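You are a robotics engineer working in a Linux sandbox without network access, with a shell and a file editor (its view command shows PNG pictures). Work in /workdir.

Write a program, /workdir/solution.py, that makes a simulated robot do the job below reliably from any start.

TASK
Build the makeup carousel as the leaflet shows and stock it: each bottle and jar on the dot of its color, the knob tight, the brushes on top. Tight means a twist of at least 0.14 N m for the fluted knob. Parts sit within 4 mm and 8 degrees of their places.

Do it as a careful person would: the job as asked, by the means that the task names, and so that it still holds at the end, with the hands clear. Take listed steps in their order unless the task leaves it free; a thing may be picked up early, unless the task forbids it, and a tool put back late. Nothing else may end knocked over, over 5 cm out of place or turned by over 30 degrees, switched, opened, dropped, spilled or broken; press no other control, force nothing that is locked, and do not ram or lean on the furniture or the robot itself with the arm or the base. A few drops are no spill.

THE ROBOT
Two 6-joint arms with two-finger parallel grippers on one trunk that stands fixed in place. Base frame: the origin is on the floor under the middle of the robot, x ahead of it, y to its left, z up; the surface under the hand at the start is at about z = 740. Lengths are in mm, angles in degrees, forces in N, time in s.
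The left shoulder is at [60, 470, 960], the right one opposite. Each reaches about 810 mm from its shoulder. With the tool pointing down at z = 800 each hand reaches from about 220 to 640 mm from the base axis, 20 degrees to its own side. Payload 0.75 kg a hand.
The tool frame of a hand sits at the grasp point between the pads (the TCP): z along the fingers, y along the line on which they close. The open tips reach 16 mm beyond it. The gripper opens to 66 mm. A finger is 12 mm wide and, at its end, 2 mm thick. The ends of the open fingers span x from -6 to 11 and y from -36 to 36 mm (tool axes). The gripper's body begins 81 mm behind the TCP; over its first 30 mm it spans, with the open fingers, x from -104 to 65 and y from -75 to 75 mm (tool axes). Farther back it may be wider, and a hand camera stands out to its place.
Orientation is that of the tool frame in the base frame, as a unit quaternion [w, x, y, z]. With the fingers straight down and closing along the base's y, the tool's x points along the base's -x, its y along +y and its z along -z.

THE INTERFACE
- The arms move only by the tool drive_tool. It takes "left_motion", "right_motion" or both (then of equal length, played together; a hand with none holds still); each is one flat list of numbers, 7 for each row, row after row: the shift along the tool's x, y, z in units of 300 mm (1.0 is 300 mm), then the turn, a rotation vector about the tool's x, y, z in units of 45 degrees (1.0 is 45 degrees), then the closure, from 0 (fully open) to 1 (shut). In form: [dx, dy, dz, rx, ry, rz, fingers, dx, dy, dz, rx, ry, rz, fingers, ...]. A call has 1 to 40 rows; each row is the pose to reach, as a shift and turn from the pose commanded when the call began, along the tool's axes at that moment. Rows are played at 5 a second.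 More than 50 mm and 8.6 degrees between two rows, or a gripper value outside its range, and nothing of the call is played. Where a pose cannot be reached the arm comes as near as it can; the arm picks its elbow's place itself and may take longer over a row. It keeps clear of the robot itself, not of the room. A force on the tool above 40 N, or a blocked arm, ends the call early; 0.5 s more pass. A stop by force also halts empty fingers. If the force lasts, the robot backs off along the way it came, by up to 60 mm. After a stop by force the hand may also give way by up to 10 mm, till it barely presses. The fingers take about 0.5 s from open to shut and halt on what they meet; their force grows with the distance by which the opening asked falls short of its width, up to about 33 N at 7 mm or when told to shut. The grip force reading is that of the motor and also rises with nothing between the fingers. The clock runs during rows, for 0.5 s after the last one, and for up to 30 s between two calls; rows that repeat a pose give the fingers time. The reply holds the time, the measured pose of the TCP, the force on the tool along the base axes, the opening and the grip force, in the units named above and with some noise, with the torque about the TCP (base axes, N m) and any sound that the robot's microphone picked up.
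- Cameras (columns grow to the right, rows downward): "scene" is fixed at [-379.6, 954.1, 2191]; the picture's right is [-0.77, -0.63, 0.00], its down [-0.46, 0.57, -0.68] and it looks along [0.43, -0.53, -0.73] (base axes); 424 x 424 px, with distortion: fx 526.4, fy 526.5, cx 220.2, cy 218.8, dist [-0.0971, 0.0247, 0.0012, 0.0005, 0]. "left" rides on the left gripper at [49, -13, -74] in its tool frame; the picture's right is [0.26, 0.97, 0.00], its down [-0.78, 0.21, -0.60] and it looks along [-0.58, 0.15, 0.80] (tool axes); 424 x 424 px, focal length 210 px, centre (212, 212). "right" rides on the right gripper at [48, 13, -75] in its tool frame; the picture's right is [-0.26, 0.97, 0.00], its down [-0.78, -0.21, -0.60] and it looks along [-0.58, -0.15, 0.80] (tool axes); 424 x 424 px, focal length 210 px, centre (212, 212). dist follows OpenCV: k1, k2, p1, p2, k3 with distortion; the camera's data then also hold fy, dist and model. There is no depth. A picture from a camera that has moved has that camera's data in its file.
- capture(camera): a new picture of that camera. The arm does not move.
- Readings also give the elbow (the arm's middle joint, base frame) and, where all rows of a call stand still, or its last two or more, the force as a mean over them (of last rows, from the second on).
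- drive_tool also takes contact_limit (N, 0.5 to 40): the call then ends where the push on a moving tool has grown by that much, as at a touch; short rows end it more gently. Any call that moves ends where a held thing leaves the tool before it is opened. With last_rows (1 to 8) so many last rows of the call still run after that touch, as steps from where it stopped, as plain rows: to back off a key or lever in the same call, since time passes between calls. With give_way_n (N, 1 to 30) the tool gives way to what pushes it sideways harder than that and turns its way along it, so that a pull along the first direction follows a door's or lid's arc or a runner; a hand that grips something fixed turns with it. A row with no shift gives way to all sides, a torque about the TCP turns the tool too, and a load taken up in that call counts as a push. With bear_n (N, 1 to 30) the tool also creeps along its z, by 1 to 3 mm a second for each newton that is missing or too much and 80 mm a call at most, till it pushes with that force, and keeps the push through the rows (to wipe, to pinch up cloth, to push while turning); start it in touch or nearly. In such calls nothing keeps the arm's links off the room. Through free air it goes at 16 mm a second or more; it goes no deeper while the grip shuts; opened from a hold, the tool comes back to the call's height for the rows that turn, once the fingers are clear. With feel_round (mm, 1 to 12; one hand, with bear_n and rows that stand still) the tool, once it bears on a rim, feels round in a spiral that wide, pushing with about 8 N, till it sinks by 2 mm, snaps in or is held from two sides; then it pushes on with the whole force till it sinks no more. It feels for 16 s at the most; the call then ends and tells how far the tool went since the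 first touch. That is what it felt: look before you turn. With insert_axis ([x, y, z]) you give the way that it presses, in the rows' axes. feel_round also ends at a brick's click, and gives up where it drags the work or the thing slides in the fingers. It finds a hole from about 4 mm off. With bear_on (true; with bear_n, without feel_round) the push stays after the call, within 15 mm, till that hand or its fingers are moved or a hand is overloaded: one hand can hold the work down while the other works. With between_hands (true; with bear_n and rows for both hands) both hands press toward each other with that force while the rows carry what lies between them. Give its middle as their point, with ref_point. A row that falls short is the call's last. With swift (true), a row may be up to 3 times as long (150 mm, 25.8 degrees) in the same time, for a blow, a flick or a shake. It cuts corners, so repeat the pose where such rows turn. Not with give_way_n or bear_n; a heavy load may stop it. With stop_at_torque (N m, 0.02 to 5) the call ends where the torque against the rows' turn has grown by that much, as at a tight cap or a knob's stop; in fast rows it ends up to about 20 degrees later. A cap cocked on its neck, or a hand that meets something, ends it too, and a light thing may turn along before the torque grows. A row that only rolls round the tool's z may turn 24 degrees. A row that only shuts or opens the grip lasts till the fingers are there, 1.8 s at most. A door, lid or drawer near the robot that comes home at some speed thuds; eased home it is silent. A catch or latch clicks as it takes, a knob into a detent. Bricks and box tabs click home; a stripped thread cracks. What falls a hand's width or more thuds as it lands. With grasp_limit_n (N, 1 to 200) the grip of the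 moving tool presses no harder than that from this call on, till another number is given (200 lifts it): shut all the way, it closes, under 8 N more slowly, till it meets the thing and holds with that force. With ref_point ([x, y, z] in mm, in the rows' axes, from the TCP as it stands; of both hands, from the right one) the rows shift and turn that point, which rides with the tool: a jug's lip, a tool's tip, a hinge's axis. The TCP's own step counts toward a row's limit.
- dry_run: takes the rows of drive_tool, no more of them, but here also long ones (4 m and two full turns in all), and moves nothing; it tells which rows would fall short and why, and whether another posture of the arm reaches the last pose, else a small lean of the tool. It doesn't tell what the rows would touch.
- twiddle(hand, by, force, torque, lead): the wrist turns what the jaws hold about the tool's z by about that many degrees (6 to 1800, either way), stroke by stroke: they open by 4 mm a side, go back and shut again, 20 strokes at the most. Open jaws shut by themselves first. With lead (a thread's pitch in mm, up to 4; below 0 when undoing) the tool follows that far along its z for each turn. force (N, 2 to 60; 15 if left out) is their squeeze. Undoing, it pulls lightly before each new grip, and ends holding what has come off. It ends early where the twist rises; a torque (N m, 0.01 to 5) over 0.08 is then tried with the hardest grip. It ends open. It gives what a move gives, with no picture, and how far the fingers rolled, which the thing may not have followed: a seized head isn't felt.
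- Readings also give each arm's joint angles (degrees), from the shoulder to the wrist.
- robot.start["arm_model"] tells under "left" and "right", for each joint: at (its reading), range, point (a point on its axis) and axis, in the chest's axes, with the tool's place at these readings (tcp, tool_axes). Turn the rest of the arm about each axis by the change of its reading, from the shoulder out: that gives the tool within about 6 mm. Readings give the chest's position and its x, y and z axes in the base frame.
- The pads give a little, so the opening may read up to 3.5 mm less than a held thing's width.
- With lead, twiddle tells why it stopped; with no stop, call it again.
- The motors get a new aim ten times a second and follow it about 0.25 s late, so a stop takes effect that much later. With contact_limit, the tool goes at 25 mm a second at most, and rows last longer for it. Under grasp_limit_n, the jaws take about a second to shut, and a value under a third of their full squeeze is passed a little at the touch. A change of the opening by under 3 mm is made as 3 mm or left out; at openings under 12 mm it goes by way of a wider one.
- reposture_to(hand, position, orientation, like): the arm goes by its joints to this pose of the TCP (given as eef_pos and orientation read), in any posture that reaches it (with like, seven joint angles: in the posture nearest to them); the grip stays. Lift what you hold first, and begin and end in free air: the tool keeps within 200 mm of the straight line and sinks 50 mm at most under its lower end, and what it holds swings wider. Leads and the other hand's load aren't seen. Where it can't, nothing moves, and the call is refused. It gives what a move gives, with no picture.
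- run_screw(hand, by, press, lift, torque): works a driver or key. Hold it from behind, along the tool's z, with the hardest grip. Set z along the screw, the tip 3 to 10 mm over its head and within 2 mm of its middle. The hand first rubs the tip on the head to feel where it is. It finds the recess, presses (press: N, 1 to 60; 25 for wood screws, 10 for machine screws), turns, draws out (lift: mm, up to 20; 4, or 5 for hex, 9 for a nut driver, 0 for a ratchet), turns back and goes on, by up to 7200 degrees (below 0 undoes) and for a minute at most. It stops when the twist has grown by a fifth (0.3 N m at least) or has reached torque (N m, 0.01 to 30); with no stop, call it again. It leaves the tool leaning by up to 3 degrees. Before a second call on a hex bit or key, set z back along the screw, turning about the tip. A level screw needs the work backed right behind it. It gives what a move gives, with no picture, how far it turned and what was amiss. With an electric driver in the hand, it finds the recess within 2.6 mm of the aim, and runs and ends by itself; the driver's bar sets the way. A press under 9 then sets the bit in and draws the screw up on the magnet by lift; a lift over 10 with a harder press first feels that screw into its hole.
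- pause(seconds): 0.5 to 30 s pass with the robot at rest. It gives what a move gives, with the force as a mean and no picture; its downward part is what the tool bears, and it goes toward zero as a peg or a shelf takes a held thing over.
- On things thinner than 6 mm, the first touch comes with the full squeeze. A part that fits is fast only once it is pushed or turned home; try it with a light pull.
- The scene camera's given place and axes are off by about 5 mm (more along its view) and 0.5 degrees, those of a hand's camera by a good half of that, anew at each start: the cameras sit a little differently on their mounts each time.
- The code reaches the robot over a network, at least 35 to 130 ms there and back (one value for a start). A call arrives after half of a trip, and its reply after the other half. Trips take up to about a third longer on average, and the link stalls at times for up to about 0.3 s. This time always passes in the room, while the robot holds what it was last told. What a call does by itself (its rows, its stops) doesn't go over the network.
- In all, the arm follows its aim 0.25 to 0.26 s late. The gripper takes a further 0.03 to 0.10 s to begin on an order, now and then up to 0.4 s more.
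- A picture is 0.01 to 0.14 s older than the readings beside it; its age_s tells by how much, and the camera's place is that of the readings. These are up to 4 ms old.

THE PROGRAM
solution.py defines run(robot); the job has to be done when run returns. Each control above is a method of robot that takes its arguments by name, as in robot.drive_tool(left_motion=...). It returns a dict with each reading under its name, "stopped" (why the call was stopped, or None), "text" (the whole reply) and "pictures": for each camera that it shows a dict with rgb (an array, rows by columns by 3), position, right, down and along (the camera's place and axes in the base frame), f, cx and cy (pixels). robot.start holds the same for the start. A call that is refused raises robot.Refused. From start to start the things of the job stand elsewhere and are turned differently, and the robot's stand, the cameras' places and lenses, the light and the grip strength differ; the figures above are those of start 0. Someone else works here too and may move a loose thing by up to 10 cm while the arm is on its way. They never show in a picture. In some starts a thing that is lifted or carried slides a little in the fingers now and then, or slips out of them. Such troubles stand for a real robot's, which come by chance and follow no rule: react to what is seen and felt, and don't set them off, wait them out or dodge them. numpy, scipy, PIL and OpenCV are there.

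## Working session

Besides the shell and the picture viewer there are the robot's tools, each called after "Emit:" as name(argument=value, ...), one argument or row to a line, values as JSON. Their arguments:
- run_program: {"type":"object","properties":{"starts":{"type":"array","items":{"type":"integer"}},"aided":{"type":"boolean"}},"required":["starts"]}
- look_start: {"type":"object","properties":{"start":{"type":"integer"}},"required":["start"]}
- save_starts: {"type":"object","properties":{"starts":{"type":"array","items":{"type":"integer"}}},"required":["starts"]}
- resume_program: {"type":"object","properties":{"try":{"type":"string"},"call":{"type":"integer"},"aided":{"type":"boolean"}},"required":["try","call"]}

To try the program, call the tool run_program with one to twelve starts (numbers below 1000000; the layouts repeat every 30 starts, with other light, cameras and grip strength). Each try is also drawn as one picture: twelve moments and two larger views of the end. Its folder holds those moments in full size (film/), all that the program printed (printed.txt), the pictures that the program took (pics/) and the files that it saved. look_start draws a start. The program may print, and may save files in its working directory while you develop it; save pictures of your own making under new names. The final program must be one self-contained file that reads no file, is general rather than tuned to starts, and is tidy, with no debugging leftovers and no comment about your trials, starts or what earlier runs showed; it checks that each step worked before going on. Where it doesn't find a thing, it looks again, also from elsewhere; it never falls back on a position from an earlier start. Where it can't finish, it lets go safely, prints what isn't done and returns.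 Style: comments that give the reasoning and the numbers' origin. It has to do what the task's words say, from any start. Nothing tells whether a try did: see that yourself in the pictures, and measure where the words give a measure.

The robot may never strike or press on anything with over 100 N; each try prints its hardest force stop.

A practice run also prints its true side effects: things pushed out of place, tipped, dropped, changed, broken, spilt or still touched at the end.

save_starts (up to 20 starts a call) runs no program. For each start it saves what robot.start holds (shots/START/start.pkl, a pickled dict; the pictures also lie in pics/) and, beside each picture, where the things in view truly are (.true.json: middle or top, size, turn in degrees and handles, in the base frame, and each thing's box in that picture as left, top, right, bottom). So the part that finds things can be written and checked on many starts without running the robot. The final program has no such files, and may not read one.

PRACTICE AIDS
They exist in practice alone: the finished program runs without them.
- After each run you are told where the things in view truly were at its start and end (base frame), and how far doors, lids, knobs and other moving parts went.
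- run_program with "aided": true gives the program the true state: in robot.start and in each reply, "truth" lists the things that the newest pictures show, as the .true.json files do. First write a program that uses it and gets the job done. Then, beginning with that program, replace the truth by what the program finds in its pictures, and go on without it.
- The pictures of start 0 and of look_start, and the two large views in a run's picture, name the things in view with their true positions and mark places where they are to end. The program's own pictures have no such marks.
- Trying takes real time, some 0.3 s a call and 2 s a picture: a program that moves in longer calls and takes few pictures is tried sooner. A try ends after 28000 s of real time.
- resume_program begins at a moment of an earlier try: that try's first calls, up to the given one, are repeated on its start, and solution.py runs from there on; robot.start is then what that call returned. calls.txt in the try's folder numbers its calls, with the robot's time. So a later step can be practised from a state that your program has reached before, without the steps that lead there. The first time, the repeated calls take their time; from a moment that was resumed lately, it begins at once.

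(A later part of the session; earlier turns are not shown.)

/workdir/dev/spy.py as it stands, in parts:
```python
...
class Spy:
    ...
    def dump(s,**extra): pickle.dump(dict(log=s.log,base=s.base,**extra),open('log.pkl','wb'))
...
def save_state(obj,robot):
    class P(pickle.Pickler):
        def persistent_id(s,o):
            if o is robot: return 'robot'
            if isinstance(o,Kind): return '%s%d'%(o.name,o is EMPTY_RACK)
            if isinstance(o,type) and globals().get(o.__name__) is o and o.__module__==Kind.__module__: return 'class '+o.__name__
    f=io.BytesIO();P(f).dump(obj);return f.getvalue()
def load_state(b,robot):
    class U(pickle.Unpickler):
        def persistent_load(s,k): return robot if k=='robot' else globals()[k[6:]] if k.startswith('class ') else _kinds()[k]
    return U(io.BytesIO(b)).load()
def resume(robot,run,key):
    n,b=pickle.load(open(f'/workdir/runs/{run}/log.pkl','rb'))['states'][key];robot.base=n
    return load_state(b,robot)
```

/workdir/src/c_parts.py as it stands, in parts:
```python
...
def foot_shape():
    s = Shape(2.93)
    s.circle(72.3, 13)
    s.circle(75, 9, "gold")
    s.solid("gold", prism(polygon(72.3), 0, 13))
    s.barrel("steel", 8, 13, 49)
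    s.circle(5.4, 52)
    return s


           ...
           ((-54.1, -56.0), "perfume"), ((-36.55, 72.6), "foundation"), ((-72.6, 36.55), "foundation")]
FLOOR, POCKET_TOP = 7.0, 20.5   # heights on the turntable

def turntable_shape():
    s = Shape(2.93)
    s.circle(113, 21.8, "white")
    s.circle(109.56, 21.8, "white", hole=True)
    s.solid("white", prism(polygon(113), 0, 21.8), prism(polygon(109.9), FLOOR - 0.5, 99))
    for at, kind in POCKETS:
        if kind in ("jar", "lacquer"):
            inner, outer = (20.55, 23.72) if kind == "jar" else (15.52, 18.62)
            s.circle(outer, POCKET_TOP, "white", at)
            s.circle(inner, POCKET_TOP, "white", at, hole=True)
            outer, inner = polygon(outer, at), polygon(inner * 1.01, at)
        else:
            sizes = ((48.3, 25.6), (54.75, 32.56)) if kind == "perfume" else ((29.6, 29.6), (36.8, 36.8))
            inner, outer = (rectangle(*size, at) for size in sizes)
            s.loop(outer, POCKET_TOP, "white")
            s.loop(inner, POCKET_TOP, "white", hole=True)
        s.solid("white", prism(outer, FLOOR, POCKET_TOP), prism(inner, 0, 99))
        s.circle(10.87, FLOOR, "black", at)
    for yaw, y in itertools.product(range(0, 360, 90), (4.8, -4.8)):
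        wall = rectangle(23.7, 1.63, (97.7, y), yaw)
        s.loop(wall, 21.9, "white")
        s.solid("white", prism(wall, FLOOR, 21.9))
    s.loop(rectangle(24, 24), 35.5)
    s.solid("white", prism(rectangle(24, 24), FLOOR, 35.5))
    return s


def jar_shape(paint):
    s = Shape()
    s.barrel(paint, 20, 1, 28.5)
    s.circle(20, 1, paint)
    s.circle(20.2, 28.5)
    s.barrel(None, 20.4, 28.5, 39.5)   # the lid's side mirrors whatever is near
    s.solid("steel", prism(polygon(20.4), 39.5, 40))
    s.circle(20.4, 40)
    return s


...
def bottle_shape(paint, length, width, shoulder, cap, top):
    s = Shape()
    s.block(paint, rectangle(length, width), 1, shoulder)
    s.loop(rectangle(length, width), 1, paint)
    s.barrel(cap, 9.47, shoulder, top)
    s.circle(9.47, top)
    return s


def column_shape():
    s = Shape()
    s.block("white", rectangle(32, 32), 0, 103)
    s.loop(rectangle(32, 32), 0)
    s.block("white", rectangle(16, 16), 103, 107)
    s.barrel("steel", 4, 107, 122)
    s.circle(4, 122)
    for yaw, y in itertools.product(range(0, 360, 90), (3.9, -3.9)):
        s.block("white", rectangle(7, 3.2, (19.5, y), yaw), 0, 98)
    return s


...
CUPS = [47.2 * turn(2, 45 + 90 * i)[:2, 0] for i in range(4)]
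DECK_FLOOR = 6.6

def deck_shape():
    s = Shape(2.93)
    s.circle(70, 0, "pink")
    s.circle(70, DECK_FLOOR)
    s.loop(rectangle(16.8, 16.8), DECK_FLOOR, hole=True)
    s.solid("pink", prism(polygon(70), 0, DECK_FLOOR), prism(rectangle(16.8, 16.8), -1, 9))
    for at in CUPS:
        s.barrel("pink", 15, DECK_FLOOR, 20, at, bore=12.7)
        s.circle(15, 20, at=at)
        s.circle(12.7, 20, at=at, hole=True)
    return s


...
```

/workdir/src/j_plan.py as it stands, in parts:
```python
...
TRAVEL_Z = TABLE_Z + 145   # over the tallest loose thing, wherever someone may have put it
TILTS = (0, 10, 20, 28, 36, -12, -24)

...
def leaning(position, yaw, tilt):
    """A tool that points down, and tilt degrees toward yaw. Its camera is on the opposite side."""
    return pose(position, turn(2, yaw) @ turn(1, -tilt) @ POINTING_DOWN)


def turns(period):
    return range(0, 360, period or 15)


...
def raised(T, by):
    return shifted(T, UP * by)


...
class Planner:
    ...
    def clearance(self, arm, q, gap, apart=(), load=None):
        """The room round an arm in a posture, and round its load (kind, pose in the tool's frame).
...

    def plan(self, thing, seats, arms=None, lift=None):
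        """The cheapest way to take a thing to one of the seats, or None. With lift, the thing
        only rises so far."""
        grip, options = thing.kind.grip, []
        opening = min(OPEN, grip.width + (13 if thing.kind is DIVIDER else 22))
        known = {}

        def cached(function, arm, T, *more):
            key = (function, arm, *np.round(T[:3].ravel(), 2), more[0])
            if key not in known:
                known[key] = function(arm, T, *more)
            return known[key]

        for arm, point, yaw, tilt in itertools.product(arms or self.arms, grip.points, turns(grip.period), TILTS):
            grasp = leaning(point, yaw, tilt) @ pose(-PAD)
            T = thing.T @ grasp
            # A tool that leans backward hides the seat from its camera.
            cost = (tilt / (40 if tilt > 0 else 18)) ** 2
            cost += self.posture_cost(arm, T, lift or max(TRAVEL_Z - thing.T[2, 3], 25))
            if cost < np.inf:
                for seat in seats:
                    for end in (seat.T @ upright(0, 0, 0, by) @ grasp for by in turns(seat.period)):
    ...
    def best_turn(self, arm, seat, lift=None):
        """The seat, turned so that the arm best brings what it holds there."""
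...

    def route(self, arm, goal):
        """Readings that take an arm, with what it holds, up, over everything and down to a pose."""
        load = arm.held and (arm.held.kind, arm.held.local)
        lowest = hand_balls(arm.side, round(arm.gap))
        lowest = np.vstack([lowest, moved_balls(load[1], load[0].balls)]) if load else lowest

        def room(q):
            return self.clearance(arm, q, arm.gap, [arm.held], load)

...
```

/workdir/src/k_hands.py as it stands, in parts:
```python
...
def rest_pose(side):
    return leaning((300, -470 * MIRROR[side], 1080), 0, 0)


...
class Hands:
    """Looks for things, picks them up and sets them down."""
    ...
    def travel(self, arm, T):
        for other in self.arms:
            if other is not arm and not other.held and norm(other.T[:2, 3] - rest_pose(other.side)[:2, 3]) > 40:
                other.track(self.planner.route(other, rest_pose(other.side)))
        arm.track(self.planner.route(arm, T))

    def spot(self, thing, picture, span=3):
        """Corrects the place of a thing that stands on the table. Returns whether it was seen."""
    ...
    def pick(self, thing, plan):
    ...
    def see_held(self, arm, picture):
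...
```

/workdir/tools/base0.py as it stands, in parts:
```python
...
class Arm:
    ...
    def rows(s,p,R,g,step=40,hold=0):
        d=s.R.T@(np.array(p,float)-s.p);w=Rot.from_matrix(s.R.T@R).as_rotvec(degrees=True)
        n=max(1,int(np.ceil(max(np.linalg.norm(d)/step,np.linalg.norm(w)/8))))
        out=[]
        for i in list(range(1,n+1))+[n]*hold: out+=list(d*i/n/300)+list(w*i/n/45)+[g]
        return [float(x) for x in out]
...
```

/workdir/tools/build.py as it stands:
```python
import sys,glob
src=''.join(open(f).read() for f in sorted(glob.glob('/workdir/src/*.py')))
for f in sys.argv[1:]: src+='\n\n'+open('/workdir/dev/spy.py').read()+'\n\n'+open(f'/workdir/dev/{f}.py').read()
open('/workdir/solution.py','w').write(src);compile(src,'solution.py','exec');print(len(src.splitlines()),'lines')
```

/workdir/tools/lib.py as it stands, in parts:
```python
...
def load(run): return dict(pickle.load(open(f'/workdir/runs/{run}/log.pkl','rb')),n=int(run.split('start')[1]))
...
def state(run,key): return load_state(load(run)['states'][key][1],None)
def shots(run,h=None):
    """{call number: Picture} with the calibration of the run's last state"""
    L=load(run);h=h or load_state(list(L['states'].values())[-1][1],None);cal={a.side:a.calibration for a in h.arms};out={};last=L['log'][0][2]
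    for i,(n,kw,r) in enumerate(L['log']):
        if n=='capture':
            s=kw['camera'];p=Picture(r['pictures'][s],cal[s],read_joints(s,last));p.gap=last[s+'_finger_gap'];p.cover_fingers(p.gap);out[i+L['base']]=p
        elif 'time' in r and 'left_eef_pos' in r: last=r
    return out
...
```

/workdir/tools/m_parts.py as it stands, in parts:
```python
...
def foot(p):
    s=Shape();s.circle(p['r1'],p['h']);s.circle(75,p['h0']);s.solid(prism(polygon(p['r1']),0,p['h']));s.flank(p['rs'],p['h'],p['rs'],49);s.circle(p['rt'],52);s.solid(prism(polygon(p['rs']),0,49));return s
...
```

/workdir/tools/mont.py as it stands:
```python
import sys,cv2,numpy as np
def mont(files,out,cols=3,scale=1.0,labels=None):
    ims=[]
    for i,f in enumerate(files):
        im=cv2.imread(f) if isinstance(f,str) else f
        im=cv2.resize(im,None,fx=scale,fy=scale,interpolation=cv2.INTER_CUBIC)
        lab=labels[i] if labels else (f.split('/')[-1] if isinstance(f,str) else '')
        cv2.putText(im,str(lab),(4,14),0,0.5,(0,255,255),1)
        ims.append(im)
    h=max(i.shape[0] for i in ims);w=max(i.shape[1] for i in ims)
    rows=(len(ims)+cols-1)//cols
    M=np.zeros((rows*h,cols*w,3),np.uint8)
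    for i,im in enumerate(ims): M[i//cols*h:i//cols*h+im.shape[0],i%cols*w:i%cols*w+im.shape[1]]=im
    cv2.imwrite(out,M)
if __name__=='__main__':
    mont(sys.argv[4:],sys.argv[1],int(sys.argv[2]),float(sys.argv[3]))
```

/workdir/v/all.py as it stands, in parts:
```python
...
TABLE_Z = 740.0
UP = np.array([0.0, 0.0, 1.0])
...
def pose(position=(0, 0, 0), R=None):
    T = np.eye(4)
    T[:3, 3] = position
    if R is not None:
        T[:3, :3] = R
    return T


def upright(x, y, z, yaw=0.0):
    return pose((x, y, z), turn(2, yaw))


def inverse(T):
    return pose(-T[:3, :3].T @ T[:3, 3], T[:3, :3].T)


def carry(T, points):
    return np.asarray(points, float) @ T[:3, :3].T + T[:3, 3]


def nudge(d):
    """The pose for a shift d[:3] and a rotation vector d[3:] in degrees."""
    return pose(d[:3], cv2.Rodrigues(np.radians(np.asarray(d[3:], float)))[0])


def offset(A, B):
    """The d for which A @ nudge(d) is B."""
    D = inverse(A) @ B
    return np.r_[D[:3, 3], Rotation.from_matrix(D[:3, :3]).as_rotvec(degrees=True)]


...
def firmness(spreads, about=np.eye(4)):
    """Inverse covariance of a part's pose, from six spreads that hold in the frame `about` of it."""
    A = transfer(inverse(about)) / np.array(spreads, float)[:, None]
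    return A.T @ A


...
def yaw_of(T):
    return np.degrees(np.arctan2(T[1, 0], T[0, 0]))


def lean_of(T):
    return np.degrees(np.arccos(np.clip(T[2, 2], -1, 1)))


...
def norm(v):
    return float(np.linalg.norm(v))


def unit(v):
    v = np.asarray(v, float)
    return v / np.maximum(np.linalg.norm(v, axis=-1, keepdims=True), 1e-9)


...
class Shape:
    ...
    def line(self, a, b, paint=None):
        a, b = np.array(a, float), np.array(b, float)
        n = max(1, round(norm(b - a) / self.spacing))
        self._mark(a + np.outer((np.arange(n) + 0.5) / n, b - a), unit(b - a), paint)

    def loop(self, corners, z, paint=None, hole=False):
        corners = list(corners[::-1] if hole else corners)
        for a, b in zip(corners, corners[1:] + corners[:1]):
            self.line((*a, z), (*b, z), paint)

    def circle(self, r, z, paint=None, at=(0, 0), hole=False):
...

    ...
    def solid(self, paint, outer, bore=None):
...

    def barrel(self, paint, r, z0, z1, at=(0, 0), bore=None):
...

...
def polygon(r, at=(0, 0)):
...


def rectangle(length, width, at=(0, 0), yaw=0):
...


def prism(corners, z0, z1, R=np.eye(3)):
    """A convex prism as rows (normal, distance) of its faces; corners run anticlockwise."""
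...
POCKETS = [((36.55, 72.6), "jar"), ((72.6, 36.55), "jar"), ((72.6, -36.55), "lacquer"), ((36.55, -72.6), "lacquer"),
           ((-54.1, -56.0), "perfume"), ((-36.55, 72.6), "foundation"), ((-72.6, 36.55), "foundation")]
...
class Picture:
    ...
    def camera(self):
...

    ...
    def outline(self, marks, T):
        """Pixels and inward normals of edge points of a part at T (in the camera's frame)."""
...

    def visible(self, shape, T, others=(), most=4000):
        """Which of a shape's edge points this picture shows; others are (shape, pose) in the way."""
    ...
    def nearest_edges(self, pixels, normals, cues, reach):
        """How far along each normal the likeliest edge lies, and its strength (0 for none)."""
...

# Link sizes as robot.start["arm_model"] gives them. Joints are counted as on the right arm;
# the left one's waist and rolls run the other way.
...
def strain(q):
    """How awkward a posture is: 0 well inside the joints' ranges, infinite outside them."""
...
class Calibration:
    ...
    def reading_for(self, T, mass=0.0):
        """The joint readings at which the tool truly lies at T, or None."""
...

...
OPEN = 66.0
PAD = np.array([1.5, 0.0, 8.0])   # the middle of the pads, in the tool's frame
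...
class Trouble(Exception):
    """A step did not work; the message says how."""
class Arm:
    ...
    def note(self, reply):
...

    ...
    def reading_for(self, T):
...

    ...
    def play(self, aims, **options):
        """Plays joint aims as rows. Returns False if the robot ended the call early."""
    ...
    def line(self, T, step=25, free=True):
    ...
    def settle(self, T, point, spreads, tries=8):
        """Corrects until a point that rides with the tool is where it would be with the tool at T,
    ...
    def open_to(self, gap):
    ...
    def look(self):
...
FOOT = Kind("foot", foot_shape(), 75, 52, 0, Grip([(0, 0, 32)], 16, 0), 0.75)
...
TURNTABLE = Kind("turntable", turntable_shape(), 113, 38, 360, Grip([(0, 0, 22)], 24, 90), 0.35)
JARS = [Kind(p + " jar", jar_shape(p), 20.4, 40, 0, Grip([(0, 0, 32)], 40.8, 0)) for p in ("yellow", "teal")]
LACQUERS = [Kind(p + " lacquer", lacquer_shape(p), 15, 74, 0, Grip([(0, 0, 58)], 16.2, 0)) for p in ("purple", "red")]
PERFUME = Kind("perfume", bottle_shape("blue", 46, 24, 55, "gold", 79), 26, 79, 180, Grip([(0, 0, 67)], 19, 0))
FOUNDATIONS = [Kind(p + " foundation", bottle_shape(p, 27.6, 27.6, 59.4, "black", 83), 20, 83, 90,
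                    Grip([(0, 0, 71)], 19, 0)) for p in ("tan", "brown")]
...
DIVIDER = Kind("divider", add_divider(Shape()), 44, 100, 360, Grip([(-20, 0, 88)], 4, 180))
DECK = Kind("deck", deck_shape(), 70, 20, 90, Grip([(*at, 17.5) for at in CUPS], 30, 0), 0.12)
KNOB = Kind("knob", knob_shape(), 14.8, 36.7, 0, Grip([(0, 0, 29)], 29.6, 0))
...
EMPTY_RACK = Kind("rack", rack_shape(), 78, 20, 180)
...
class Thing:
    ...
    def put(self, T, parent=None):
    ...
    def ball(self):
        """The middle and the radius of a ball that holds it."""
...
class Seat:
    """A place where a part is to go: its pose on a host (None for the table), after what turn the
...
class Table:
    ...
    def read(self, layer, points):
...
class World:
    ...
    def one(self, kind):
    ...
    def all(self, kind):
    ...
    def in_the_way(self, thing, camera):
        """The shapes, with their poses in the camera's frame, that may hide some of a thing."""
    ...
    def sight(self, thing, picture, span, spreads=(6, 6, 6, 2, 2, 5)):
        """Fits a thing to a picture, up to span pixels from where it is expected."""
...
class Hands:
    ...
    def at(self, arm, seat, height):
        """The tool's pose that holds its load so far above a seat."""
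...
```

```bash
cd /workdir
cat > tools/shapefit.py <<'E'
from lib import *
def groups(marks):
    """labels for runs of marks: horizontal edges by height and cue, flanks by direction"""
    lab=[];k=-1;prev=None
    for m in marks:
        hor=abs(m[5])<1e-6
        key=(round(m[2],1) if hor else 'side',tuple(m[6:]))
        lab.append(key)
    return lab
def shapefit(samples,label,iters=6,zs=.7):
    """samples: (picture, shape, T in camera, others); label(mark)->group key"""
    keys={};Ts=[s[2] for s in samples];par={}
    for it in range(iters):
        reach=(3,3,2,2,1.5,1.5)[min(it,5)];rows=[]
        for n,(p,shape,T0,others) in enumerate(samples):
            T=Ts[n];marks,seen=p.visible(shape,T,others);marks=marks[seen].copy()
            if len(marks)<12: continue
            lab=[label(m) for m in marks];g=np.array([keys.setdefault(l,len(keys)) for l in lab])
            hor=np.abs(marks[:,5])<1e-6
            nrm=np.where(hor[:,None],np.cross(marks[:,3:6],UP),unit(marks[:,:3]*(1,1,0)))
            d=np.array([par.get(k,np.zeros(2)) for k in g]);marks[:,:3]+=d[:,:1]*UP*hor[:,None]+d[:,1:]*nrm
            px,normals,_=p.outline(marks,T);gaps,st=p.nearest_edges(px,normals,marks[:,6:],reach)
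            pts=carry(T,marks[:,:3]);pull=np.c_[normals,-(normals*pts[:,:2]).sum(1)/pts[:,2]]*p.focal/pts[:,2:]@T[:3,:3]
            J=np.c_[pull,np.radians(np.cross(marks[:,:3],pull))];w=np.minimum(st/15,1)/(1+(gaps*3/reach)**2)/.64
            rows.append((n,g,J,pull[:,2]*hor,(pull*nrm).sum(1),gaps,w,st))
        G=len(keys);N=2*G+6*len(samples);H=np.eye(N)*1e-6;b=np.zeros(N);cnt=np.zeros(G);ok=np.zeros(G)
        for k in range(G): H[2*k,2*k]+=1/9;H[2*k+1,2*k+1]+=1/9;b[2*k:2*k+2]-=par.get(k,np.zeros(2))/9
        for n,g,J,jz,jn,gaps,w,st in rows:
            A=np.zeros((len(g),N));A[np.arange(len(g)),2*g]=jz;A[np.arange(len(g)),2*g+1]=jn;i=slice(2*G+6*n,2*G+6*n+6);A[:,i]=J
            H+=A.T@(A*w[:,None]);b+=A.T@(w*gaps);P=firmness((3,3,zs,.15,.15,3));H[i,i]+=P;b[i]+=P@offset(Ts[n],samples[n][2])
            np.add.at(cnt,g,1);np.add.at(ok,g,(st>0)&(np.abs(gaps)<.9))
        x=np.linalg.solve(H,b);C=np.sqrt(np.diag(np.linalg.inv(H)))
        for k in range(G): par[k]=par.get(k,np.zeros(2))+x[2*k:2*k+2]
        Ts=[T@nudge(x[2*G+6*n:2*G+6*n+6]) for n,T in enumerate(Ts)]
    for l,k in sorted(keys.items(),key=lambda a:str(a[0])):
        if cnt[k]>20: print('  ',l,'dz %.2f±%.2f dn %.2f±%.2f n %d ok %.2f'%(par[k][0],C[2*k],par[k][1],C[2*k+1],cnt[k],ok[k]/cnt[k]))
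    print('   mean pose dz',np.mean([offset(s[2],T)[2] for s,T in zip(samples,Ts)]).round(2))
    return Ts
def generic(m):
    if abs(m[5])>1e-6: return ('side',int(round(norm(m[:2]))))
    return (round(float(m[2]),1),'out' if np.cross(m[:3],m[3:6])[2]>0 else 'in')
def marked(run):
    L=load(run);P=shots(run)
    for key,(n,b) in L['states'].items():
        if n in P: yield key,load_state(b,None),P[n]
E
cat > tools/t11.py <<'E'
from shapefit import *
L=load('018_start7')
for t in L['log'][0][2].get('truth') or load('016_start7')['log'][0][2]['truth']: print(t['name'],t.get('size'),end='; ')
print()
S=[]
for run in ('018_start7','021_start7'):
    for key,h,p in marked(run):
        tt=h.world.one(TURNTABLE);S.append((p,TURNTABLE.shape,inverse(p.camera)@tt.T,h.world.in_the_way(tt,p.camera)))
def lab(m):
    r=norm(m[:2]);z=round(float(m[2]),1)
    if z==20.5 or z==7:
        d=[norm(m[:2]-at) for at,_ in POCKETS];i=int(np.argmin(d));way=np.cross(m[:3]-(*POCKETS[i][0],0),m[3:6])[2]>0
        return (z,POCKETS[i][1] if z>7 else '',bool(way))
    if z==21.9: return (z,'rad' if abs(unit(m[:2])@m[3:5])>.7 else 'end',bool(min(abs(m[:2]))>4.8))
    return generic(m)
shapefit(S,lab)
E
cd tools && python3 t11.py
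```

```text
carousel foot [150.0, 150.0, 52.0]; glide ring [56.0, 56.0, 12.0]; big turntable [226.0, 226.0, 38.0]; nail lacquer [30.0, 30.0, 74.0]; nail lacquer [30.0, 30.0, 74.0]; balm jar [41.0, 41.0, 40.0]; balm jar [41.0, 41.0, 40.0]; foundation bottle [28.0, 28.0, 83.0]; foundation bottle [28.0, 28.0, 83.0]; perfume bottle [46.0, 24.0, 79.0]; divider [88.0, 4.0, 100.0]; divider [88.0, 4.0, 100.0]; divider [88.0, 4.0, 100.0]; divider [88.0, 4.0, 100.0]; top deck [140.0, 140.0, 20.0]; kabuki brush [35.0, 35.0, 71.0]; 
   (20.5, 'foundation', False) dz -2.34±0.15 dn 0.17±0.02 n 1252 ok 0.91
   (20.5, 'foundation', True) dz -1.08±0.15 dn 0.05±0.02 n 1682 ok 0.95
   (20.5, 'jar', False) dz -2.92±0.16 dn -0.11±0.03 n 920 ok 0.73
   (20.5, 'jar', True) dz -1.75±0.15 dn 0.04±0.02 n 1106 ok 0.89
   (20.5, 'lacquer', False) dz -2.55±0.17 dn 0.05±0.03 n 691 ok 0.86
   (20.5, 'lacquer', True) dz -1.70±0.17 dn 0.03±0.02 n 860 ok 0.96
   (20.5, 'perfume', False) dz -2.31±0.20 dn 0.16±0.04 n 403 ok 0.94
   (20.5, 'perfume', True) dz -1.25±0.18 dn 0.14±0.03 n 484 ok 0.94
   (21.8, 'in') dz -1.50±0.15 dn 0.34±0.03 n 2388 ok 0.95
   (21.8, 'out') dz -1.57±0.15 dn -0.00±0.03 n 2448 ok 0.99
   (21.9, 'end', False) dz 1.03±0.28 dn 1.27±0.12 n 102 ok 0.52
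   (21.9, 'end', True) dz 0.82±0.33 dn 1.57±0.18 n 50 ok 0.70
   (21.9, 'rad', False) dz -1.48±0.17 dn 0.16±0.03 n 605 ok 0.76
   (21.9, 'rad', True) dz -1.55±0.17 dn 0.09±0.03 n 600 ok 0.95
   (35.5, 'out') dz 0.74±0.20 dn 0.05±0.04 n 186 ok 0.89
   (7.0, '', True) dz -1.72±0.15 dn -0.08±0.02 n 1419 ok 0.94
   mean pose dz -0.04
```

```bash
cd /workdir && python3 - <<'E'
p='src/c_parts.py';s=open(p).read()
s=s.replace("FLOOR, POCKET_TOP = 7.0, 20.5","FLOOR, POCKET_TOP = 5.0, 19.0")
s=s.replace('''    s.circle(113, 21.8, "white")
    s.circle(109.56, 21.8, "white", hole=True)
    s.solid("white", prism(polygon(113), 0, 21.8)''','''    s.circle(113, 20.2, "white")
    s.circle(109.25, 20.2, "white", hole=True)
    s.solid("white", prism(polygon(113), 0, 20.2)''')
s=s.replace('s.circle(inner, POCKET_TOP, "white", at, hole=True)','s.circle(inner, POCKET_TOP - 1, "white", at, hole=True)')
s=s.replace('s.loop(inner, POCKET_TOP, "white", hole=True)','s.loop(inner, POCKET_TOP - 1, "white", hole=True)')
s=s.replace("(20.55, 23.72) if kind == \"jar\" else (15.52, 18.62)","(20.65, 23.75) if kind == \"jar\" else (15.5, 18.65)")
s=s.replace("((48.3, 25.6), (54.75, 32.56)) if kind == \"perfume\" else ((29.6, 29.6), (36.8, 36.8))","((48.0, 25.3), (55.0, 32.8)) if kind == \"perfume\" else ((29.3, 29.3), (36.9, 36.9))")
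s=s.replace('s.circle(10.87, FLOOR, "black", at)','s.circle(10.8, FLOOR + 0.3, "black", at)')
s=s.replace('''rectangle(23.7, 1.63, (97.7, y), yaw)
        s.loop(wall, 21.9, "white")
        s.solid("white", prism(wall, FLOOR, 21.9))
    s.loop(rectangle(24, 24), 35.5)
    s.solid("white", prism(rectangle(24, 24), FLOOR, 35.5))''','''rectangle(24.5, 1.85, (97.2, y), yaw)
        s.loop(wall, 20.3, "white")
        s.solid("white", prism(wall, FLOOR, 20.3))
    s.loop(rectangle(24, 24), 36.2)
    s.solid("white", prism(rectangle(24, 24), FLOOR, 36.2))''')
open(p,'w').write(s)
E
cat > tools/t12.py <<'E'
from shapefit import *
import collections
S=collections.defaultdict(list)
for run,prev in (('016_start7',None),('017_start7',('016_start7','foot')),('018_start7',('017_start7','turntable')),('021_start7',('017_start7','turntable'))):
    L=load(run);P=shots(run);marks=sorted((n,b) for n,b in L['states'].values())
    if prev: marks=[load(prev[0])['states'][prev[1]]]+marks
    for c,p in P.items():
        m=[b for n,b in marks if n<=c]
        if not m or p.gap<55: continue
        h=load_state(m[-1],None);w=h.world
        for t in w.things:
            if isinstance(t.parent,Arm) or t.parent not in(None,w.one(EMPTY_RACK)) or norm(t.ball[0]-p.camera[:3,3])>250: continue
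            f=w.sight(t,p,3)
            if f.match>.55 and f.visible>.15:
                T=p.camera@f.T;T=upright(*T[:2,3],t.T[2,3],yaw_of(T))
                S[t.name.split()[-1]].append((p,t.kind.shape,inverse(p.camera)@T,w.in_the_way(t,p.camera)))
def lab(m):
    return generic(m)
def decklab(m):
    z=round(float(m[2]),1);d=[norm(m[:2]-at) for at in CUPS];i=int(np.argmin(d))
    if abs(m[5])>1e-6: return ('side',)
    if d[i]<16: return (z,'cup',round(d[i]))
    return generic(m)
for k,s in S.items():
    print(k,len(s));shapefit(s,decklab if k=='deck' else lab)
E
cd tools && python3 t12.py
```

```text
jar 6
   ('side', 20) dz 0.00±3.00 dn -0.32±0.14 n 202 ok 0.70
   (1.0, 'out') dz 4.05±1.15 dn -0.15±0.15 n 166 ok 0.96
   (28.5, 'out') dz 0.23±1.02 dn -0.58±0.16 n 159 ok 0.75
   (40.0, 'out') dz 0.58±0.84 dn -0.51±0.13 n 396 ok 0.94
   mean pose dz 0.04
brush 4
   ('side', 11) dz 0.00±3.00 dn 0.13±0.12 n 76 ok 0.89
   (0.0, 'out') dz 1.16±1.65 dn 0.27±0.18 n 72 ok 0.97
   (62.5, 'out') dz -1.43±1.19 dn -0.04±0.15 n 140 ok 0.79
   mean pose dz -0.0
foot 4
   ('side', 8) dz 0.00±3.00 dn 0.01±0.08 n 89 ok 0.94
   (13.0, 'out') dz 1.41±0.82 dn 0.05±0.41 n 398 ok 0.98
   (52.0, 'out') dz 0.67±0.64 dn 0.09±0.10 n 48 ok 1.00
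   (9.0, 'out') dz 1.40±0.86 dn -0.39±0.43 n 254 ok 0.70
   mean pose dz 0.05
ring 3
   (0.0, 'out') dz 0.59±0.99 dn -0.39±0.29 n 71 ok 0.75
   (12.0, 'in') dz -0.00±0.89 dn 0.16±0.12 n 68 ok 0.93
   (12.0, 'out') dz 0.47±0.89 dn 0.08±0.25 n 198 ok 0.97
   mean pose dz 0.02
column 4
   ('side', 11) dz 0.00±3.00 dn 0.10±0.18 n 26 ok 0.92
   ('side', 16) dz 0.00±3.00 dn -0.46±0.14 n 213 ok 0.97
   ('side', 17) dz 0.00±3.00 dn 0.20±0.13 n 308 ok 0.96
   ('side', 23) dz 0.00±3.00 dn 0.07±0.13 n 1085 ok 0.90
   ('side', 24) dz 0.00±3.00 dn -0.03±0.13 n 876 ok 0.94
   ('side', 4) dz 0.00±3.00 dn 0.04±0.08 n 64 ok 0.95
   (0.0, 'out') dz -0.82±1.42 dn -0.23±0.36 n 62 ok 0.85
   (103.0, 'out') dz -0.40±0.64 dn 0.23±0.10 n 252 ok 0.99
   (107.0, 'out') dz -0.96±0.63 dn 0.11±0.08 n 111 ok 0.88
   (122.0, 'out') dz -0.45±0.57 dn 0.09±0.11 n 52 ok 0.81
   (98.0, 'in') dz 0.64±0.68 dn -0.37±0.09 n 114 ok 0.84
   (98.0, 'out') dz -0.14±0.68 dn 0.07±0.11 n 148 ok 0.55
   mean pose dz -0.03
deck 3
   ('side',) dz 0.00±3.00 dn 0.69±0.21 n 82 ok 0.60
   (0.0, 'out') dz 1.84±0.62 dn -1.28±0.15 n 95 ok 0.72
   (20.0, 'cup', 13) dz 1.63±0.46 dn 0.11±0.09 n 220 ok 0.60
   (20.0, 'cup', 15) dz 1.01±0.46 dn -0.55±0.07 n 248 ok 0.60
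   (6.6, 'in') dz 1.82±0.52 dn 0.30±0.11 n 49 ok 0.98
   (6.6, 'out') dz 1.94±0.49 dn -0.78±0.13 n 259 ok 0.93
   mean pose dz 0.15
perfume 7
   ('side', 26) dz 0.00±3.00 dn -0.44±0.12 n 370 ok 0.95
   ('side', 9) dz 0.00±3.00 dn -0.15±0.09 n 89 ok 0.84
   (1.0, 'out') dz -0.58±0.82 dn -0.34±0.12 n 155 ok 0.97
   (55.0, 'out') dz 0.96±0.59 dn -0.25±0.08 n 260 ok 0.74
   (79.0, 'out') dz 0.16±0.52 dn -0.62±0.09 n 102 ok 0.82
   mean pose dz 0.0
turntable 2
   (18.0, 'in') dz 0.45±0.48 dn 0.02±0.10 n 179 ok 0.97
   (18.0, 'out') dz 0.68±0.54 dn -0.03±0.07 n 87 ok 0.83
   (19.0, 'in') dz 0.67±0.47 dn -0.05±0.06 n 237 ok 0.95
   (19.0, 'out') dz 0.63±0.47 dn 0.01±0.10 n 208 ok 1.00
   (20.2, 'in') dz 0.46±0.51 dn -0.20±0.22 n 236 ok 0.94
   (20.2, 'out') dz 0.45±0.51 dn 0.06±0.23 n 236 ok 1.00
   (20.3, 'in') dz 1.03±0.48 dn 0.05±0.08 n 107 ok 0.78
   (20.3, 'out') dz 0.81±0.48 dn -0.13±0.07 n 106 ok 0.90
   (36.2, 'out') dz 0.39±0.58 dn 0.06±0.12 n 64 ok 0.67
   (5.3, 'in') dz 0.79±0.52 dn 0.12±0.08 n 72 ok 0.92
   (5.3, 'out') dz 0.66±0.49 dn 0.06±0.09 n 107 ok 0.99
   mean pose dz 0.19
lacquer 10
   ('side', 15) dz 0.00±3.00 dn 0.12±0.08 n 358 ok 0.84
   ('side', 8) dz 0.00±3.00 dn -0.10±0.05 n 297 ok 0.89
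   (1.0, 'out') dz 0.10±0.95 dn -0.03±0.10 n 239 ok 0.95
   (37.0, 'out') dz -0.08±0.74 dn -0.06±0.08 n 354 ok 0.96
   (41.7, 'out') dz 1.09±0.73 dn 0.51±0.09 n 126 ok 0.97
   (74.0, 'out') dz 0.19±0.57 dn -0.16±0.05 n 219 ok 0.94
   mean pose dz 0.01
foundation 14
   ('side', 20) dz 0.00±3.00 dn 0.13±0.10 n 1057 ok 0.96
   ('side', 9) dz 0.00±3.00 dn -0.40±0.06 n 271 ok 0.92
   (1.0, 'out') dz -0.17±0.99 dn 0.05±0.11 n 333 ok 0.88
   (59.4, 'out') dz -0.73±0.71 dn 0.26±0.07 n 527 ok 0.92
   (83.0, 'out') dz -0.87±0.60 dn -0.06±0.06 n 337 ok 0.92
   mean pose dz -0.01
knob 3
   ('side', 15) dz 0.00±3.00 dn 0.05±0.15 n 45 ok 0.82
   (0.0, 'out') dz -0.60±1.57 dn -0.69±0.37 n 27 ok 0.96
   (20.7, 'out') dz -0.28±1.29 dn -0.31±0.17 n 80 ok 0.88
   (36.7, 'out') dz 0.36±1.13 dn 0.00±0.11 n 109 ok 0.94
   mean pose dz -0.01
divider 31
   ('side', 10) dz 0.00±3.00 dn -0.80±0.18 n 43 ok 0.98
   ('side', 11) dz 0.00±3.00 dn -0.36±0.19 n 42 ok 0.98
   ('side', 12) dz 0.00±3.00 dn -0.23±0.19 n 42 ok 0.95
   ('side', 13) dz 0.00±3.00 dn -0.16±0.20 n 42 ok 0.95
   ('side', 14) dz 0.00±3.00 dn -0.21±0.20 n 42 ok 0.93
   ('side', 15) dz 0.00±3.00 dn -0.23±0.20 n 41 ok 0.93
   ('side', 16) dz 0.00±3.00 dn -0.25±0.20 n 41 ok 0.93
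   ('side', 18) dz 0.00±3.00 dn -0.24±0.20 n 41 ok 0.95
   ('side', 19) dz 0.00±3.00 dn -0.23±0.20 n 41 ok 0.98
   ('side', 20) dz 0.00±3.00 dn -0.27±0.19 n 43 ok 0.98
   ('side', 21) dz 0.00±3.00 dn -0.27±0.20 n 42 ok 0.95
   ('side', 22) dz 0.00±3.00 dn -0.26±0.20 n 42 ok 0.98
   ('side', 23) dz 0.00±3.00 dn -0.24±0.20 n 42 ok 0.93
   ('side', 24) dz 0.00±3.00 dn -0.27±0.20 n 42 ok 0.93
   ('side', 25) dz 0.00±3.00 dn -0.29±0.21 n 41 ok 0.95
   ('side', 27) dz 0.00±3.00 dn -0.28±0.22 n 40 ok 0.95
   ('side', 28) dz 0.00±3.00 dn -0.31±0.22 n 37 ok 0.95
   ('side', 29) dz 0.00±3.00 dn -0.36±0.22 n 37 ok 0.97
   ('side', 30) dz 0.00±3.00 dn -0.37±0.23 n 36 ok 0.97
   ('side', 31) dz 0.00±3.00 dn -0.34±0.23 n 35 ok 0.97
   ('side', 32) dz 0.00±3.00 dn -0.32±0.24 n 34 ok 0.97
   ('side', 33) dz 0.00±3.00 dn -0.32±0.24 n 34 ok 0.97
   ('side', 34) dz 0.00±3.00 dn -0.32±0.24 n 34 ok 0.97
   ('side', 36) dz 0.00±3.00 dn -0.33±0.24 n 34 ok 0.97
   ('side', 37) dz 0.00±3.00 dn -0.34±0.24 n 35 ok 0.97
   ('side', 38) dz 0.00±3.00 dn -0.34±0.25 n 34 ok 0.97
   ('side', 39) dz 0.00±3.00 dn -0.39±0.25 n 34 ok 0.97
   ('side', 40) dz 0.00±3.00 dn -0.40±0.25 n 33 ok 0.97
   ('side', 41) dz 0.00±3.00 dn -0.46±0.26 n 32 ok 1.00
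   ('side', 42) dz 0.00±3.00 dn -0.55±0.27 n 33 ok 1.00
   ('side', 43) dz 0.00±3.00 dn -0.76±0.28 n 33 ok 0.94
   ('side', 44) dz 0.00±3.00 dn 0.50±0.14 n 1879 ok 0.95
   ('side', 9) dz 0.00±3.00 dn -1.29±0.21 n 46 ok 0.67
   (100.0, 'in') dz -0.61±0.25 dn -0.02±0.05 n 706 ok 0.95
   (100.0, 'out') dz -0.57±0.25 dn -0.04±0.05 n 706 ok 0.98
   mean pose dz 0.01
rack 9
   ('side', 78) dz 0.00±3.00 dn -0.95±0.44 n 102 ok 0.77
   (0.0, 'out') dz -1.51±1.27 dn -0.37±0.31 n 277 ok 0.82
   (19.8, 'out') dz 0.30±1.05 dn 0.33±0.31 n 776 ok 0.95
   mean pose dz -0.01
```

```bash
cd /workdir && python3 - <<'E'
p='src/c_parts.py';s=open(p).read()
def rep(a,b):
    global s
    assert a in s,a
    s=s.replace(a,b)
rep('''    s.circle(72.3, 13)
    s.circle(75, 9, "gold")
    s.solid("gold", prism(polygon(72.3), 0, 13))
    s.barrel("steel", 8, 13, 49)''','''    s.circle(72.5, 14)
    s.circle(74.8, 10, "gold")
    s.solid("gold", prism(polygon(72.5), 0, 14))
    s.barrel("steel", 8, 14, 49)''')
rep('''    s.barrel(paint, 20, 1, 28.5)
    s.circle(20, 1, paint)
    s.circle(20.2, 28.5)
    s.barrel(None, 20.4, 28.5, 39.5)   # the lid's side mirrors whatever is near
    s.solid("steel", prism(polygon(20.4), 39.5, 40))
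    s.circle(20.4, 40)''','''    s.barrel(paint, 19.9, 3, 28.5)
    s.circle(19.9, 3, paint)
    s.circle(19.8, 28.5)
    s.barrel(None, 20.1, 28.5, 39.5)   # the lid's side mirrors whatever is near
    s.solid("steel", prism(polygon(20.1), 39.5, 40))
    s.circle(20.1, 40)''')
rep("s.barrel(cap, 9.47, shoulder, top)\n    s.circle(9.47, top)","s.barrel(cap, 9.2, shoulder, top)\n    s.circle(9.2, top)")
rep("rectangle(32, 32), 0, 103)","rectangle(32, 32), 0, 102.3)");rep("rectangle(16, 16), 103, 107)","rectangle(16, 16), 102.3, 106.3)");rep('"steel", 4, 107, 122','"steel", 4, 106.3, 122')
rep("DECK_FLOOR = 6.6","DECK_FLOOR = 7.5")
rep('''    s.circle(70, 0, "pink")
    s.circle(70, DECK_FLOOR)''','''    s.circle(69.5, 1, "pink")
    s.circle(69.5, DECK_FLOOR)''')
rep("prism(polygon(70), 0, DECK_FLOOR)","prism(polygon(69.5), 0, DECK_FLOOR)")
rep('''s.barrel("pink", 15, DECK_FLOOR, 20, at, bore=12.7)
        s.circle(15, 20, at=at)
        s.circle(12.7, 20, at=at, hole=True)''','''s.barrel("pink", 15.3, DECK_FLOOR, 20, at, bore=12.6)
        s.circle(14.8, 20.3, at=at)
        s.circle(12.6, 20.3, at=at, hole=True)''')
open(p,'w').write(s)
p='src/j_plan.py';s=open(p).read()
rep("def plan(self, thing, seats, arms=None, lift=None):","def plan(self, thing, seats, arms=None, lift=None, tilts=TILTS):")
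rep("turns(grip.period), TILTS):","turns(grip.period), tilts):")
open(p,'w').write(s)
p='src/k_hands.py';s=open(p).read()
rep("if other is not arm and not other.held and","if other is not arm and not other.held and other.closure < 1 and")
open(p,'w').write(s)
E
cat > dev/e8.py <<'E'
def run(robot):
    robot=Spy(robot);Hands.log=lambda s,*a:print(robot.n,*a);h=Hands(robot);states={};t0=time.time()
    def mark(k): states[k]=(robot.n,save_state(h,robot));print('MARK',k,robot.n,round(time.time()-t0))
    def text(r): return [l for l in r['text'].split('\n') if not l.startswith(('left','right','time','chest'))]
    try:
        h=resume(robot,'021_start7','deck1');w=h.world;tt=w.one(TURNTABLE);deck=w.one(DECK);thing=w.one(KNOB)
        print([(t['name'],t['centre']) for t in robot.start['truth'] if t['centre'][2]>800])
        seat=Seat(deck,upright(0,0,DECK_FLOOR),0,12.5)
        plan=h.planner.plan(thing,[seat],tilts=(0,));arm=plan.arm;other,=[a for a in h.arms if a is not arm];s=arm.side
        plan=plan._replace(grasp=plan.grasp@pose((PAD[0],0,0)))
        h.pick(thing,plan);h.travel(arm,rest_pose(arm.side))
        offers=[]
        for d in w.all(DIVIDER):
            for tilt in (35,45,55,65):
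                g=leaning((37,0,42),180,tilt)@pose(-PAD);T=d.T@g
                c=sum(strain(other.calibration.reading_for(T@pose((0,0,-b)))) for b in (0,60))
                if c<np.inf: offers.append((c,tilt,h.planner.clearance(other,other.reading_for(T),14,[d,arm]),d,g))
        for o in offers: print(o[:3])
        c,tilt,room,d,g=min(offers,key=lambda o:o[0]-min(o[2],8)/4)
        h.travel(other,d.T@g@pose((0,0,-70)));other.open_to(OPEN);p=other.look();h.spot(tt,p,4)
        other.open_to(16);other.line(d.T@g@pose((0,0,-22)),10);other.settle(d.T@g@pose((0,0,-22)),PAD,(1,1,1.5,2,2,2),3);other.line(d.T@g,6);other.closure=1.0;other.play([other.aim]*2);print('hold',other.gap)
        seat=h.planner.best_turn(arm,seat);at=lambda by:raised(seat.T@inverse(thing.local),by)
        h.travel(arm,at(seat.entry+25));p=arm.look();h.see_held(arm,p);h.spot(tt,p,4);print('in hand',offset(np.diag([1,-1,-1,1]),thing.local))
        tip=thing.local[:3,3];e=lambda:offset(seat.T,thing.T);F=lambda:(arm.reply[s+'_force'],arm.reply[s+'_torque'])
        mark('over')
        for i in range(3):
            arm.line(at(seat.entry+3),8);arm.settle(at(seat.entry+3),tip,(.8,.8,2,1,1,5),3);a=e()
            arm.line(at(seat.entry-6),4,free=False);print(robot.n,' peck',a,e(),F())
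        p=arm.look();mark('on')
        for i in range(6):
            r=robot.twiddle(hand=s,by=360,force=15,torque=0.2,lead=2.0);arm.note(r);other.note(r)
            print(robot.n,e(),arm.gap,F(),other.q,text(r));p=arm.look()
            if 'twist' in r['text']: break
    finally: robot.dump(states=states)
E
python3 tools/build.py e8
```

```text
1696 lines
```

Emit:
resume_program(
  try="021_start7",
  call=334,
  aided=true,
)

```text
start 7: the program crashed; ended at 629 s after 16 calls; force stops 1, the hardest at 43 N; side effects: car knob is still touched; picture: runs/022_start7/film.png
truly, at the start (base frame, mm): carousel foot middle [425.0, 47.0, 766.0], turned -71.0 degrees; glide ring middle [399.0, -121.0, 746.0], turned -58.0 degrees; big turntable middle [465.0, 392.0, 759.0], turned -164.0 degrees; nail lacquer middle [244.0, -393.0, 777.0], turned 179.0 degrees; nail lacquer middle [373.0, -419.0, 777.0], turned 89.0 degrees; balm jar middle [278.0, -216.0, 760.0], turned -48.0 degrees; balm jar middle [277.0, -53.0, 760.0], turned -126.0 degrees; foundation bottle middle [467.0, -453.0, 781.0], turned -69.0 degrees; foundation bottle middle [572.0, 151.0, 781.0], turned -144.0 degrees; perfume bottle middle [398.0, -243.0, 779.0], turned 176.0 degrees; grooved column middle [254.0, 163.0, 801.0], turned 26.0 degrees; divider middle [468.0, -303.0, 794.0], turned -3.0 degrees; divider middle [467.0, -331.0, 794.0], turned 177.0 degrees; divider middle [465.0, -359.0, 794.0], turned -3.0 degrees; divider middle [464.0, -387.0, 794.0], turned 177.0 degrees; top deck middle [569.0, -159.0, 750.0], turned -7.0 degrees
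truly, at the end (base frame, mm): big turntable middle [323.0, -23.0, 785.0], turned 129.0 degrees; nail lacquer middle [244.0, -393.0, 777.0], turned 179.0 degrees; nail lacquer middle [373.0, -419.0, 777.0], turned 89.0 degrees; balm jar middle [278.0, -216.0, 760.0], turned -48.0 degrees; balm jar middle [343.0, -519.0, 760.0], turned -30.0 degrees; foundation bottle middle [467.0, -453.0, 781.0], turned -69.0 degrees; foundation bottle middle [572.0, 151.0, 781.0], turned -144.0 degrees; perfume bottle middle [398.0, -243.0, 779.0], turned 176.0 degrees; grooved column middle [324.0, -22.0, 832.0], turned -141.0 degrees; divider middle [469.0, -303.0, 794.0], turned -4.0 degrees; divider middle [318.0, 20.0, 820.0], turned -127.0 degrees; divider middle [372.0, 17.0, 821.0], turned 39.0 degrees; divider middle [300.0, -70.0, 821.0], turned -153.0 degrees; top deck middle [569.0, -159.0, 750.0], turned -7.0 degrees; kabuki brush middle [489.0, 201.0, 775.0], turned 165.0 degrees; kabuki brush middle [389.0, 199.0, 775.0], turned -54.0 degrees
[('grooved column', [324.0, -22.0, 832.0]), ('divider', [318.0, 20.0, 820.0]), ('divider', [372.0, 17.0, 821.0]), ('divider', [300.0, -70.0, 821.0])]
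338 spot knob [0.69 0.88 0.  ] 0.89 0.5
340 spot knob [0.03 0.28 0.02] 0.88 0.5
348 grip 28.4 [ -6.06   4.17 -11.3   -0.57  -2.15   0.45]
Traceback (most recent call last):
  File "solution.py", line 1681, in run
    c,tilt,room,d,g=min(offers,key=lambda o:o[0]-min(o[2],8)/4)
                    ~~~^^^^^^^^^^^^^^^^^^^^^^^^^^^^^^^^^^^^^^^^
ValueError: min() iterable argument is empty
```

```bash
cd /workdir && head -40 runs/022_start7/printed.txt | cut -c1-420
```

```text
[('grooved column', [324.0, -22.0, 832.0]), ('divider', [318.0, 20.0, 820.0]), ('divider', [372.0, 17.0, 821.0]), ('divider', [300.0, -70.0, 821.0])]
338 spot knob [0.69 0.88 0.  ] 0.89 0.5
340 spot knob [0.03 0.28 0.02] 0.88 0.5
348 grip 28.4 [ -6.06   4.17 -11.3   -0.57  -2.15   0.45]
Traceback (most recent call last):
  File "solution.py", line 1681, in run
    c,tilt,room,d,g=min(offers,key=lambda o:o[0]-min(o[2],8)/4)
                    ~~~^^^^^^^^^^^^^^^^^^^^^^^^^^^^^^^^^^^^^^^^
ValueError: min() iterable argument is empty
```

```bash
cd /workdir && python3 - <<'E'
p='src/j_plan.py';s=open(p).read()
s=s.replace('''    def route(self, arm, goal):''','''    def brace(self, arm):
        """How an arm can pinch the outer end of a divider, clear of a hand that turns the knob:
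        the divider and the tool's pose in its frame."""
        middle, offers = self.world.one(DECK).T[:3, 3], []
        for divider, tilt, flipped in itertools.product(self.world.all(DIVIDER), range(15, 70, 10), (0, 1)):
            grasp = leaning((36, 0, 42), 0, -tilt) @ upright(0, 0, 0, 180 * flipped) @ pose(-PAD)
            postures = [arm.calibration.reading_for(divider.T @ grasp @ pose((0, 0, -back))) for back in (0, 35, 70)]
            cost = sum(strain(q) for q in postures)
            if cost < np.inf:
                room = min(self.clearance(arm, q, BRACE_GAP, [divider, *self.arms]) for q in postures)
                # The other hand sweeps 65 mm round the stud with its fingers, 115 mm with its body.
                balls = arm.balls(postures[0], BRACE_GAP)
                out = np.linalg.norm(balls[:, :2] - middle[:2], axis=1) - balls[:, 3]
                over = balls[:, 2] + balls[:, 3] - middle[2]
                spare = np.minimum(np.maximum(out - 65, 20 - over), np.maximum(out - 115, 90 - over)).min()
                if room > 3 and spare > 8:
                    offers.append((cost + 10 / room + 20 / spare, divider, grasp))
        if not offers:
            raise Trouble("the %s hand cannot hold the carousel" % arm.side)
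        return min(offers, key=lambda offer: offer[0])

    def route(self, arm, goal):''')
s=s.replace("TILTS = (0,","BRACE_GAP = 18\nTILTS = (0,")
open(p,'w').write(s)
E
cat > tools/t13.py <<'E'
from lib import *
h=state('021_start7','deck1');w=h.world;tt=w.one(TURNTABLE);foot=w.one(FOOT)
for k,(at,_) in zip([*JARS,*LACQUERS,PERFUME,*FOUNDATIONS],POCKETS): w.one(k).put(tt.T@upright(*at,FLOOR),tt)
w.things=[t for t in w.things if t.parent or t is foot]
for site in ((310,-50),(330,-30),(380,-60),(310,10),(420,-120),(310,-160)):
    out=[]
    for yaw in range(0,90,15):
        foot.put(upright(*site,TABLE_Z));tt.put(upright(*site,766,yaw),foot)
        try: c,d,g=h.planner.brace(h.arms[0]);out.append('%.1f/%d/%d'%(c,180-lean_of(g),yaw_of(d.T)))
        except Trouble: out.append('none')
    print(site,out)
E
cd tools && python3 t13.py
```

```text
(310, -50) ['3.6/35/90', 'none', 'none', '2.0/45/45', '2.1/45/59', '2.4/35/75']
(330, -30) ['3.3/35/90', '3.5/35/-165', 'none', '2.0/45/45', '2.0/45/59', '2.4/45/75']
(380, -60) ['2.8/35/180', '4.9/35/105', 'none', 'none', '2.0/45/59', '2.2/45/75']
(310, 10) ['3.6/35/90', 'none', '2.6/35/29', '2.0/45/45', '2.1/45/59', '2.4/35/75']
(420, -120) ['2.7/45/90', '3.6/35/105', 'none', '4.2/35/135', '2.8/35/149', '2.0/45/75']
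(310, -160) ['3.2/35/90', '7.2/35/105', '6.5/35/120', '3.6/35/135', '2.0/45/59', '2.2/45/75']
```

```bash
cd /workdir && cat > tools/t14.py <<'E'
from lib import *
L=pickle.load(open('/workdir/shots/7/start.pkl','rb'));print([j.get('range') for j in L['arm_model']['left']['joints']] if 'joints' in L['arm_model']['left'] else L['arm_model']['left'])
h=state('021_start7','deck1');w=h.world;tt=w.one(TURNTABLE);foot=w.one(FOOT);arm=h.arms[0]
for k,(at,_) in zip([*JARS,*LACQUERS,PERFUME,*FOUNDATIONS],POCKETS): w.one(k).put(tt.T@upright(*at,FLOOR),tt)
w.things=[t for t in w.things if t.parent or t is foot]
foot.put(upright(330,-30,TABLE_Z));tt.put(upright(330,-30,766,30),foot);middle=w.one(DECK).T[:3,3]
for d in w.all(DIVIDER):
  if yaw_of(d.T)<-100 or yaw_of(d.T)>0:
    for flipped in (0,1):
      for tilt in (15,25,35,45,55):
        g=leaning((36,0,42),0,-tilt)@upright(0,0,0,180*flipped)@pose(-PAD);q=arm.calibration.reading_for(d.T@g)
        if q is None: continue
        balls=arm.balls(q,18);out=np.linalg.norm(balls[:,:2]-middle[:2],axis=1)-balls[:,3];over=balls[:,2]+balls[:,3]-middle[2]
        spare=np.minimum(np.maximum(out-65,20-over),np.maximum(out-115,90-over)).min()
        print(round(yaw_of(d.T)),flipped,tilt,q.round(),round(strain(q),1),round(h.planner.clearance(arm,q,18,[d,*h.arms]),1),round(spare))
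E
cd tools && python3 t14.py
```

```text
{'at': [61.41, 22.26, 0.0, 61.3, 0.09, 97.35, 61.18], 'range': [[-175.0, 175.0], [-104.0, 70.0], [0.0, 0.0], [2.0, 178.0], [-175.0, 175.0], [-105.0, 126.0], [-175.0, 175.0]], 'point': [[60.0, 470.0, -48.0], [60.0, 470.0, 0.0], [60.0, 470.0, 0.0], [140.7, 321.8, 255.1], [235.8, 147.3, 277.5], [283.4, 60.1, 288.7], [282.5, 61.4, 184.0]], 'axis': [[0.0, 0.0, -1.0], [0.8781, 0.4785, 0.0], [0.0, 0.0, 0.0], [0.8781, 0.4785, 0.0], [-0.4755, 0.8725, -0.1122], [0.8782, 0.4783, -0.0015], [0.0089, -0.0132, 0.9999]], 'slides': [False, False, False, False, False, False, False], 'tcp': [281.7, 62.7, 89.0], 'tool_axes': [[-1.0, 0.0035, 0.0082], [0.0036, 0.9999, 0.0131], [-0.0081, 0.0132, -0.9999]]}
120 0 15 [-63.  26. 104.   2.  35. 178.] inf 3.5 -15
120 0 25 [-63.  23. 112.   4.  20. 176.] inf 5.1 1
120 0 35 [-63.  21. 120.  25.   4. 155.] inf 5.4 21
120 0 45 [-63.  22. 127. 173.  14.   7.] inf 0.8 36
120 0 55 [-63.  25. 131. 176.  31.   4.] inf -1.0 42
120 1 15 [-63.  26. 103.   2.  36.  -2.] 0.0 2.1 -41
120 1 25 [-63.  23. 112.   4.  20.  -4.] 0.8 4.3 -27
120 1 35 [-63.  22. 120.  22.   4. -22.] inf 5.6 -29
120 1 45 [ -63.   22.  126.  172.   13. -172.] inf 6.4 -13
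120 1 55 [ -63.   25.  131.  176.   31. -176.] inf 6.4 12
30 0 15 [-47.  59.  41. -14.  84. -73.] 0.3 5.6 -15
30 0 25 [-44.  64.  34. -23.  90. -71.] 1.1 6.1 1
30 0 35 [-41.  71.  23. -32.  98. -71.] inf 7.0 21
30 1 15 [-47.  59.  41. -14.  84. 106.] 0.3 7.1 -41
30 1 25 [-44.  63.  35. -23.  90. 109.] 1.0 6.5 -27
30 1 35 [-41.  70.  24. -32.  97. 109.] inf 7.4 -29
-150 0 15 [-77.  63.  33.  15.  88.  74.] 1.0 3.5 -15
-150 0 25 [-80.  71.  20.  25.  98.  73.] inf 5.1 1
-150 1 15 [ -77.   62.   34.   15.   88. -106.] 0.9 2.1 -41
-150 1 25 [ -80.   70.   22.   25.   97. -107.] inf 4.3 -27
```

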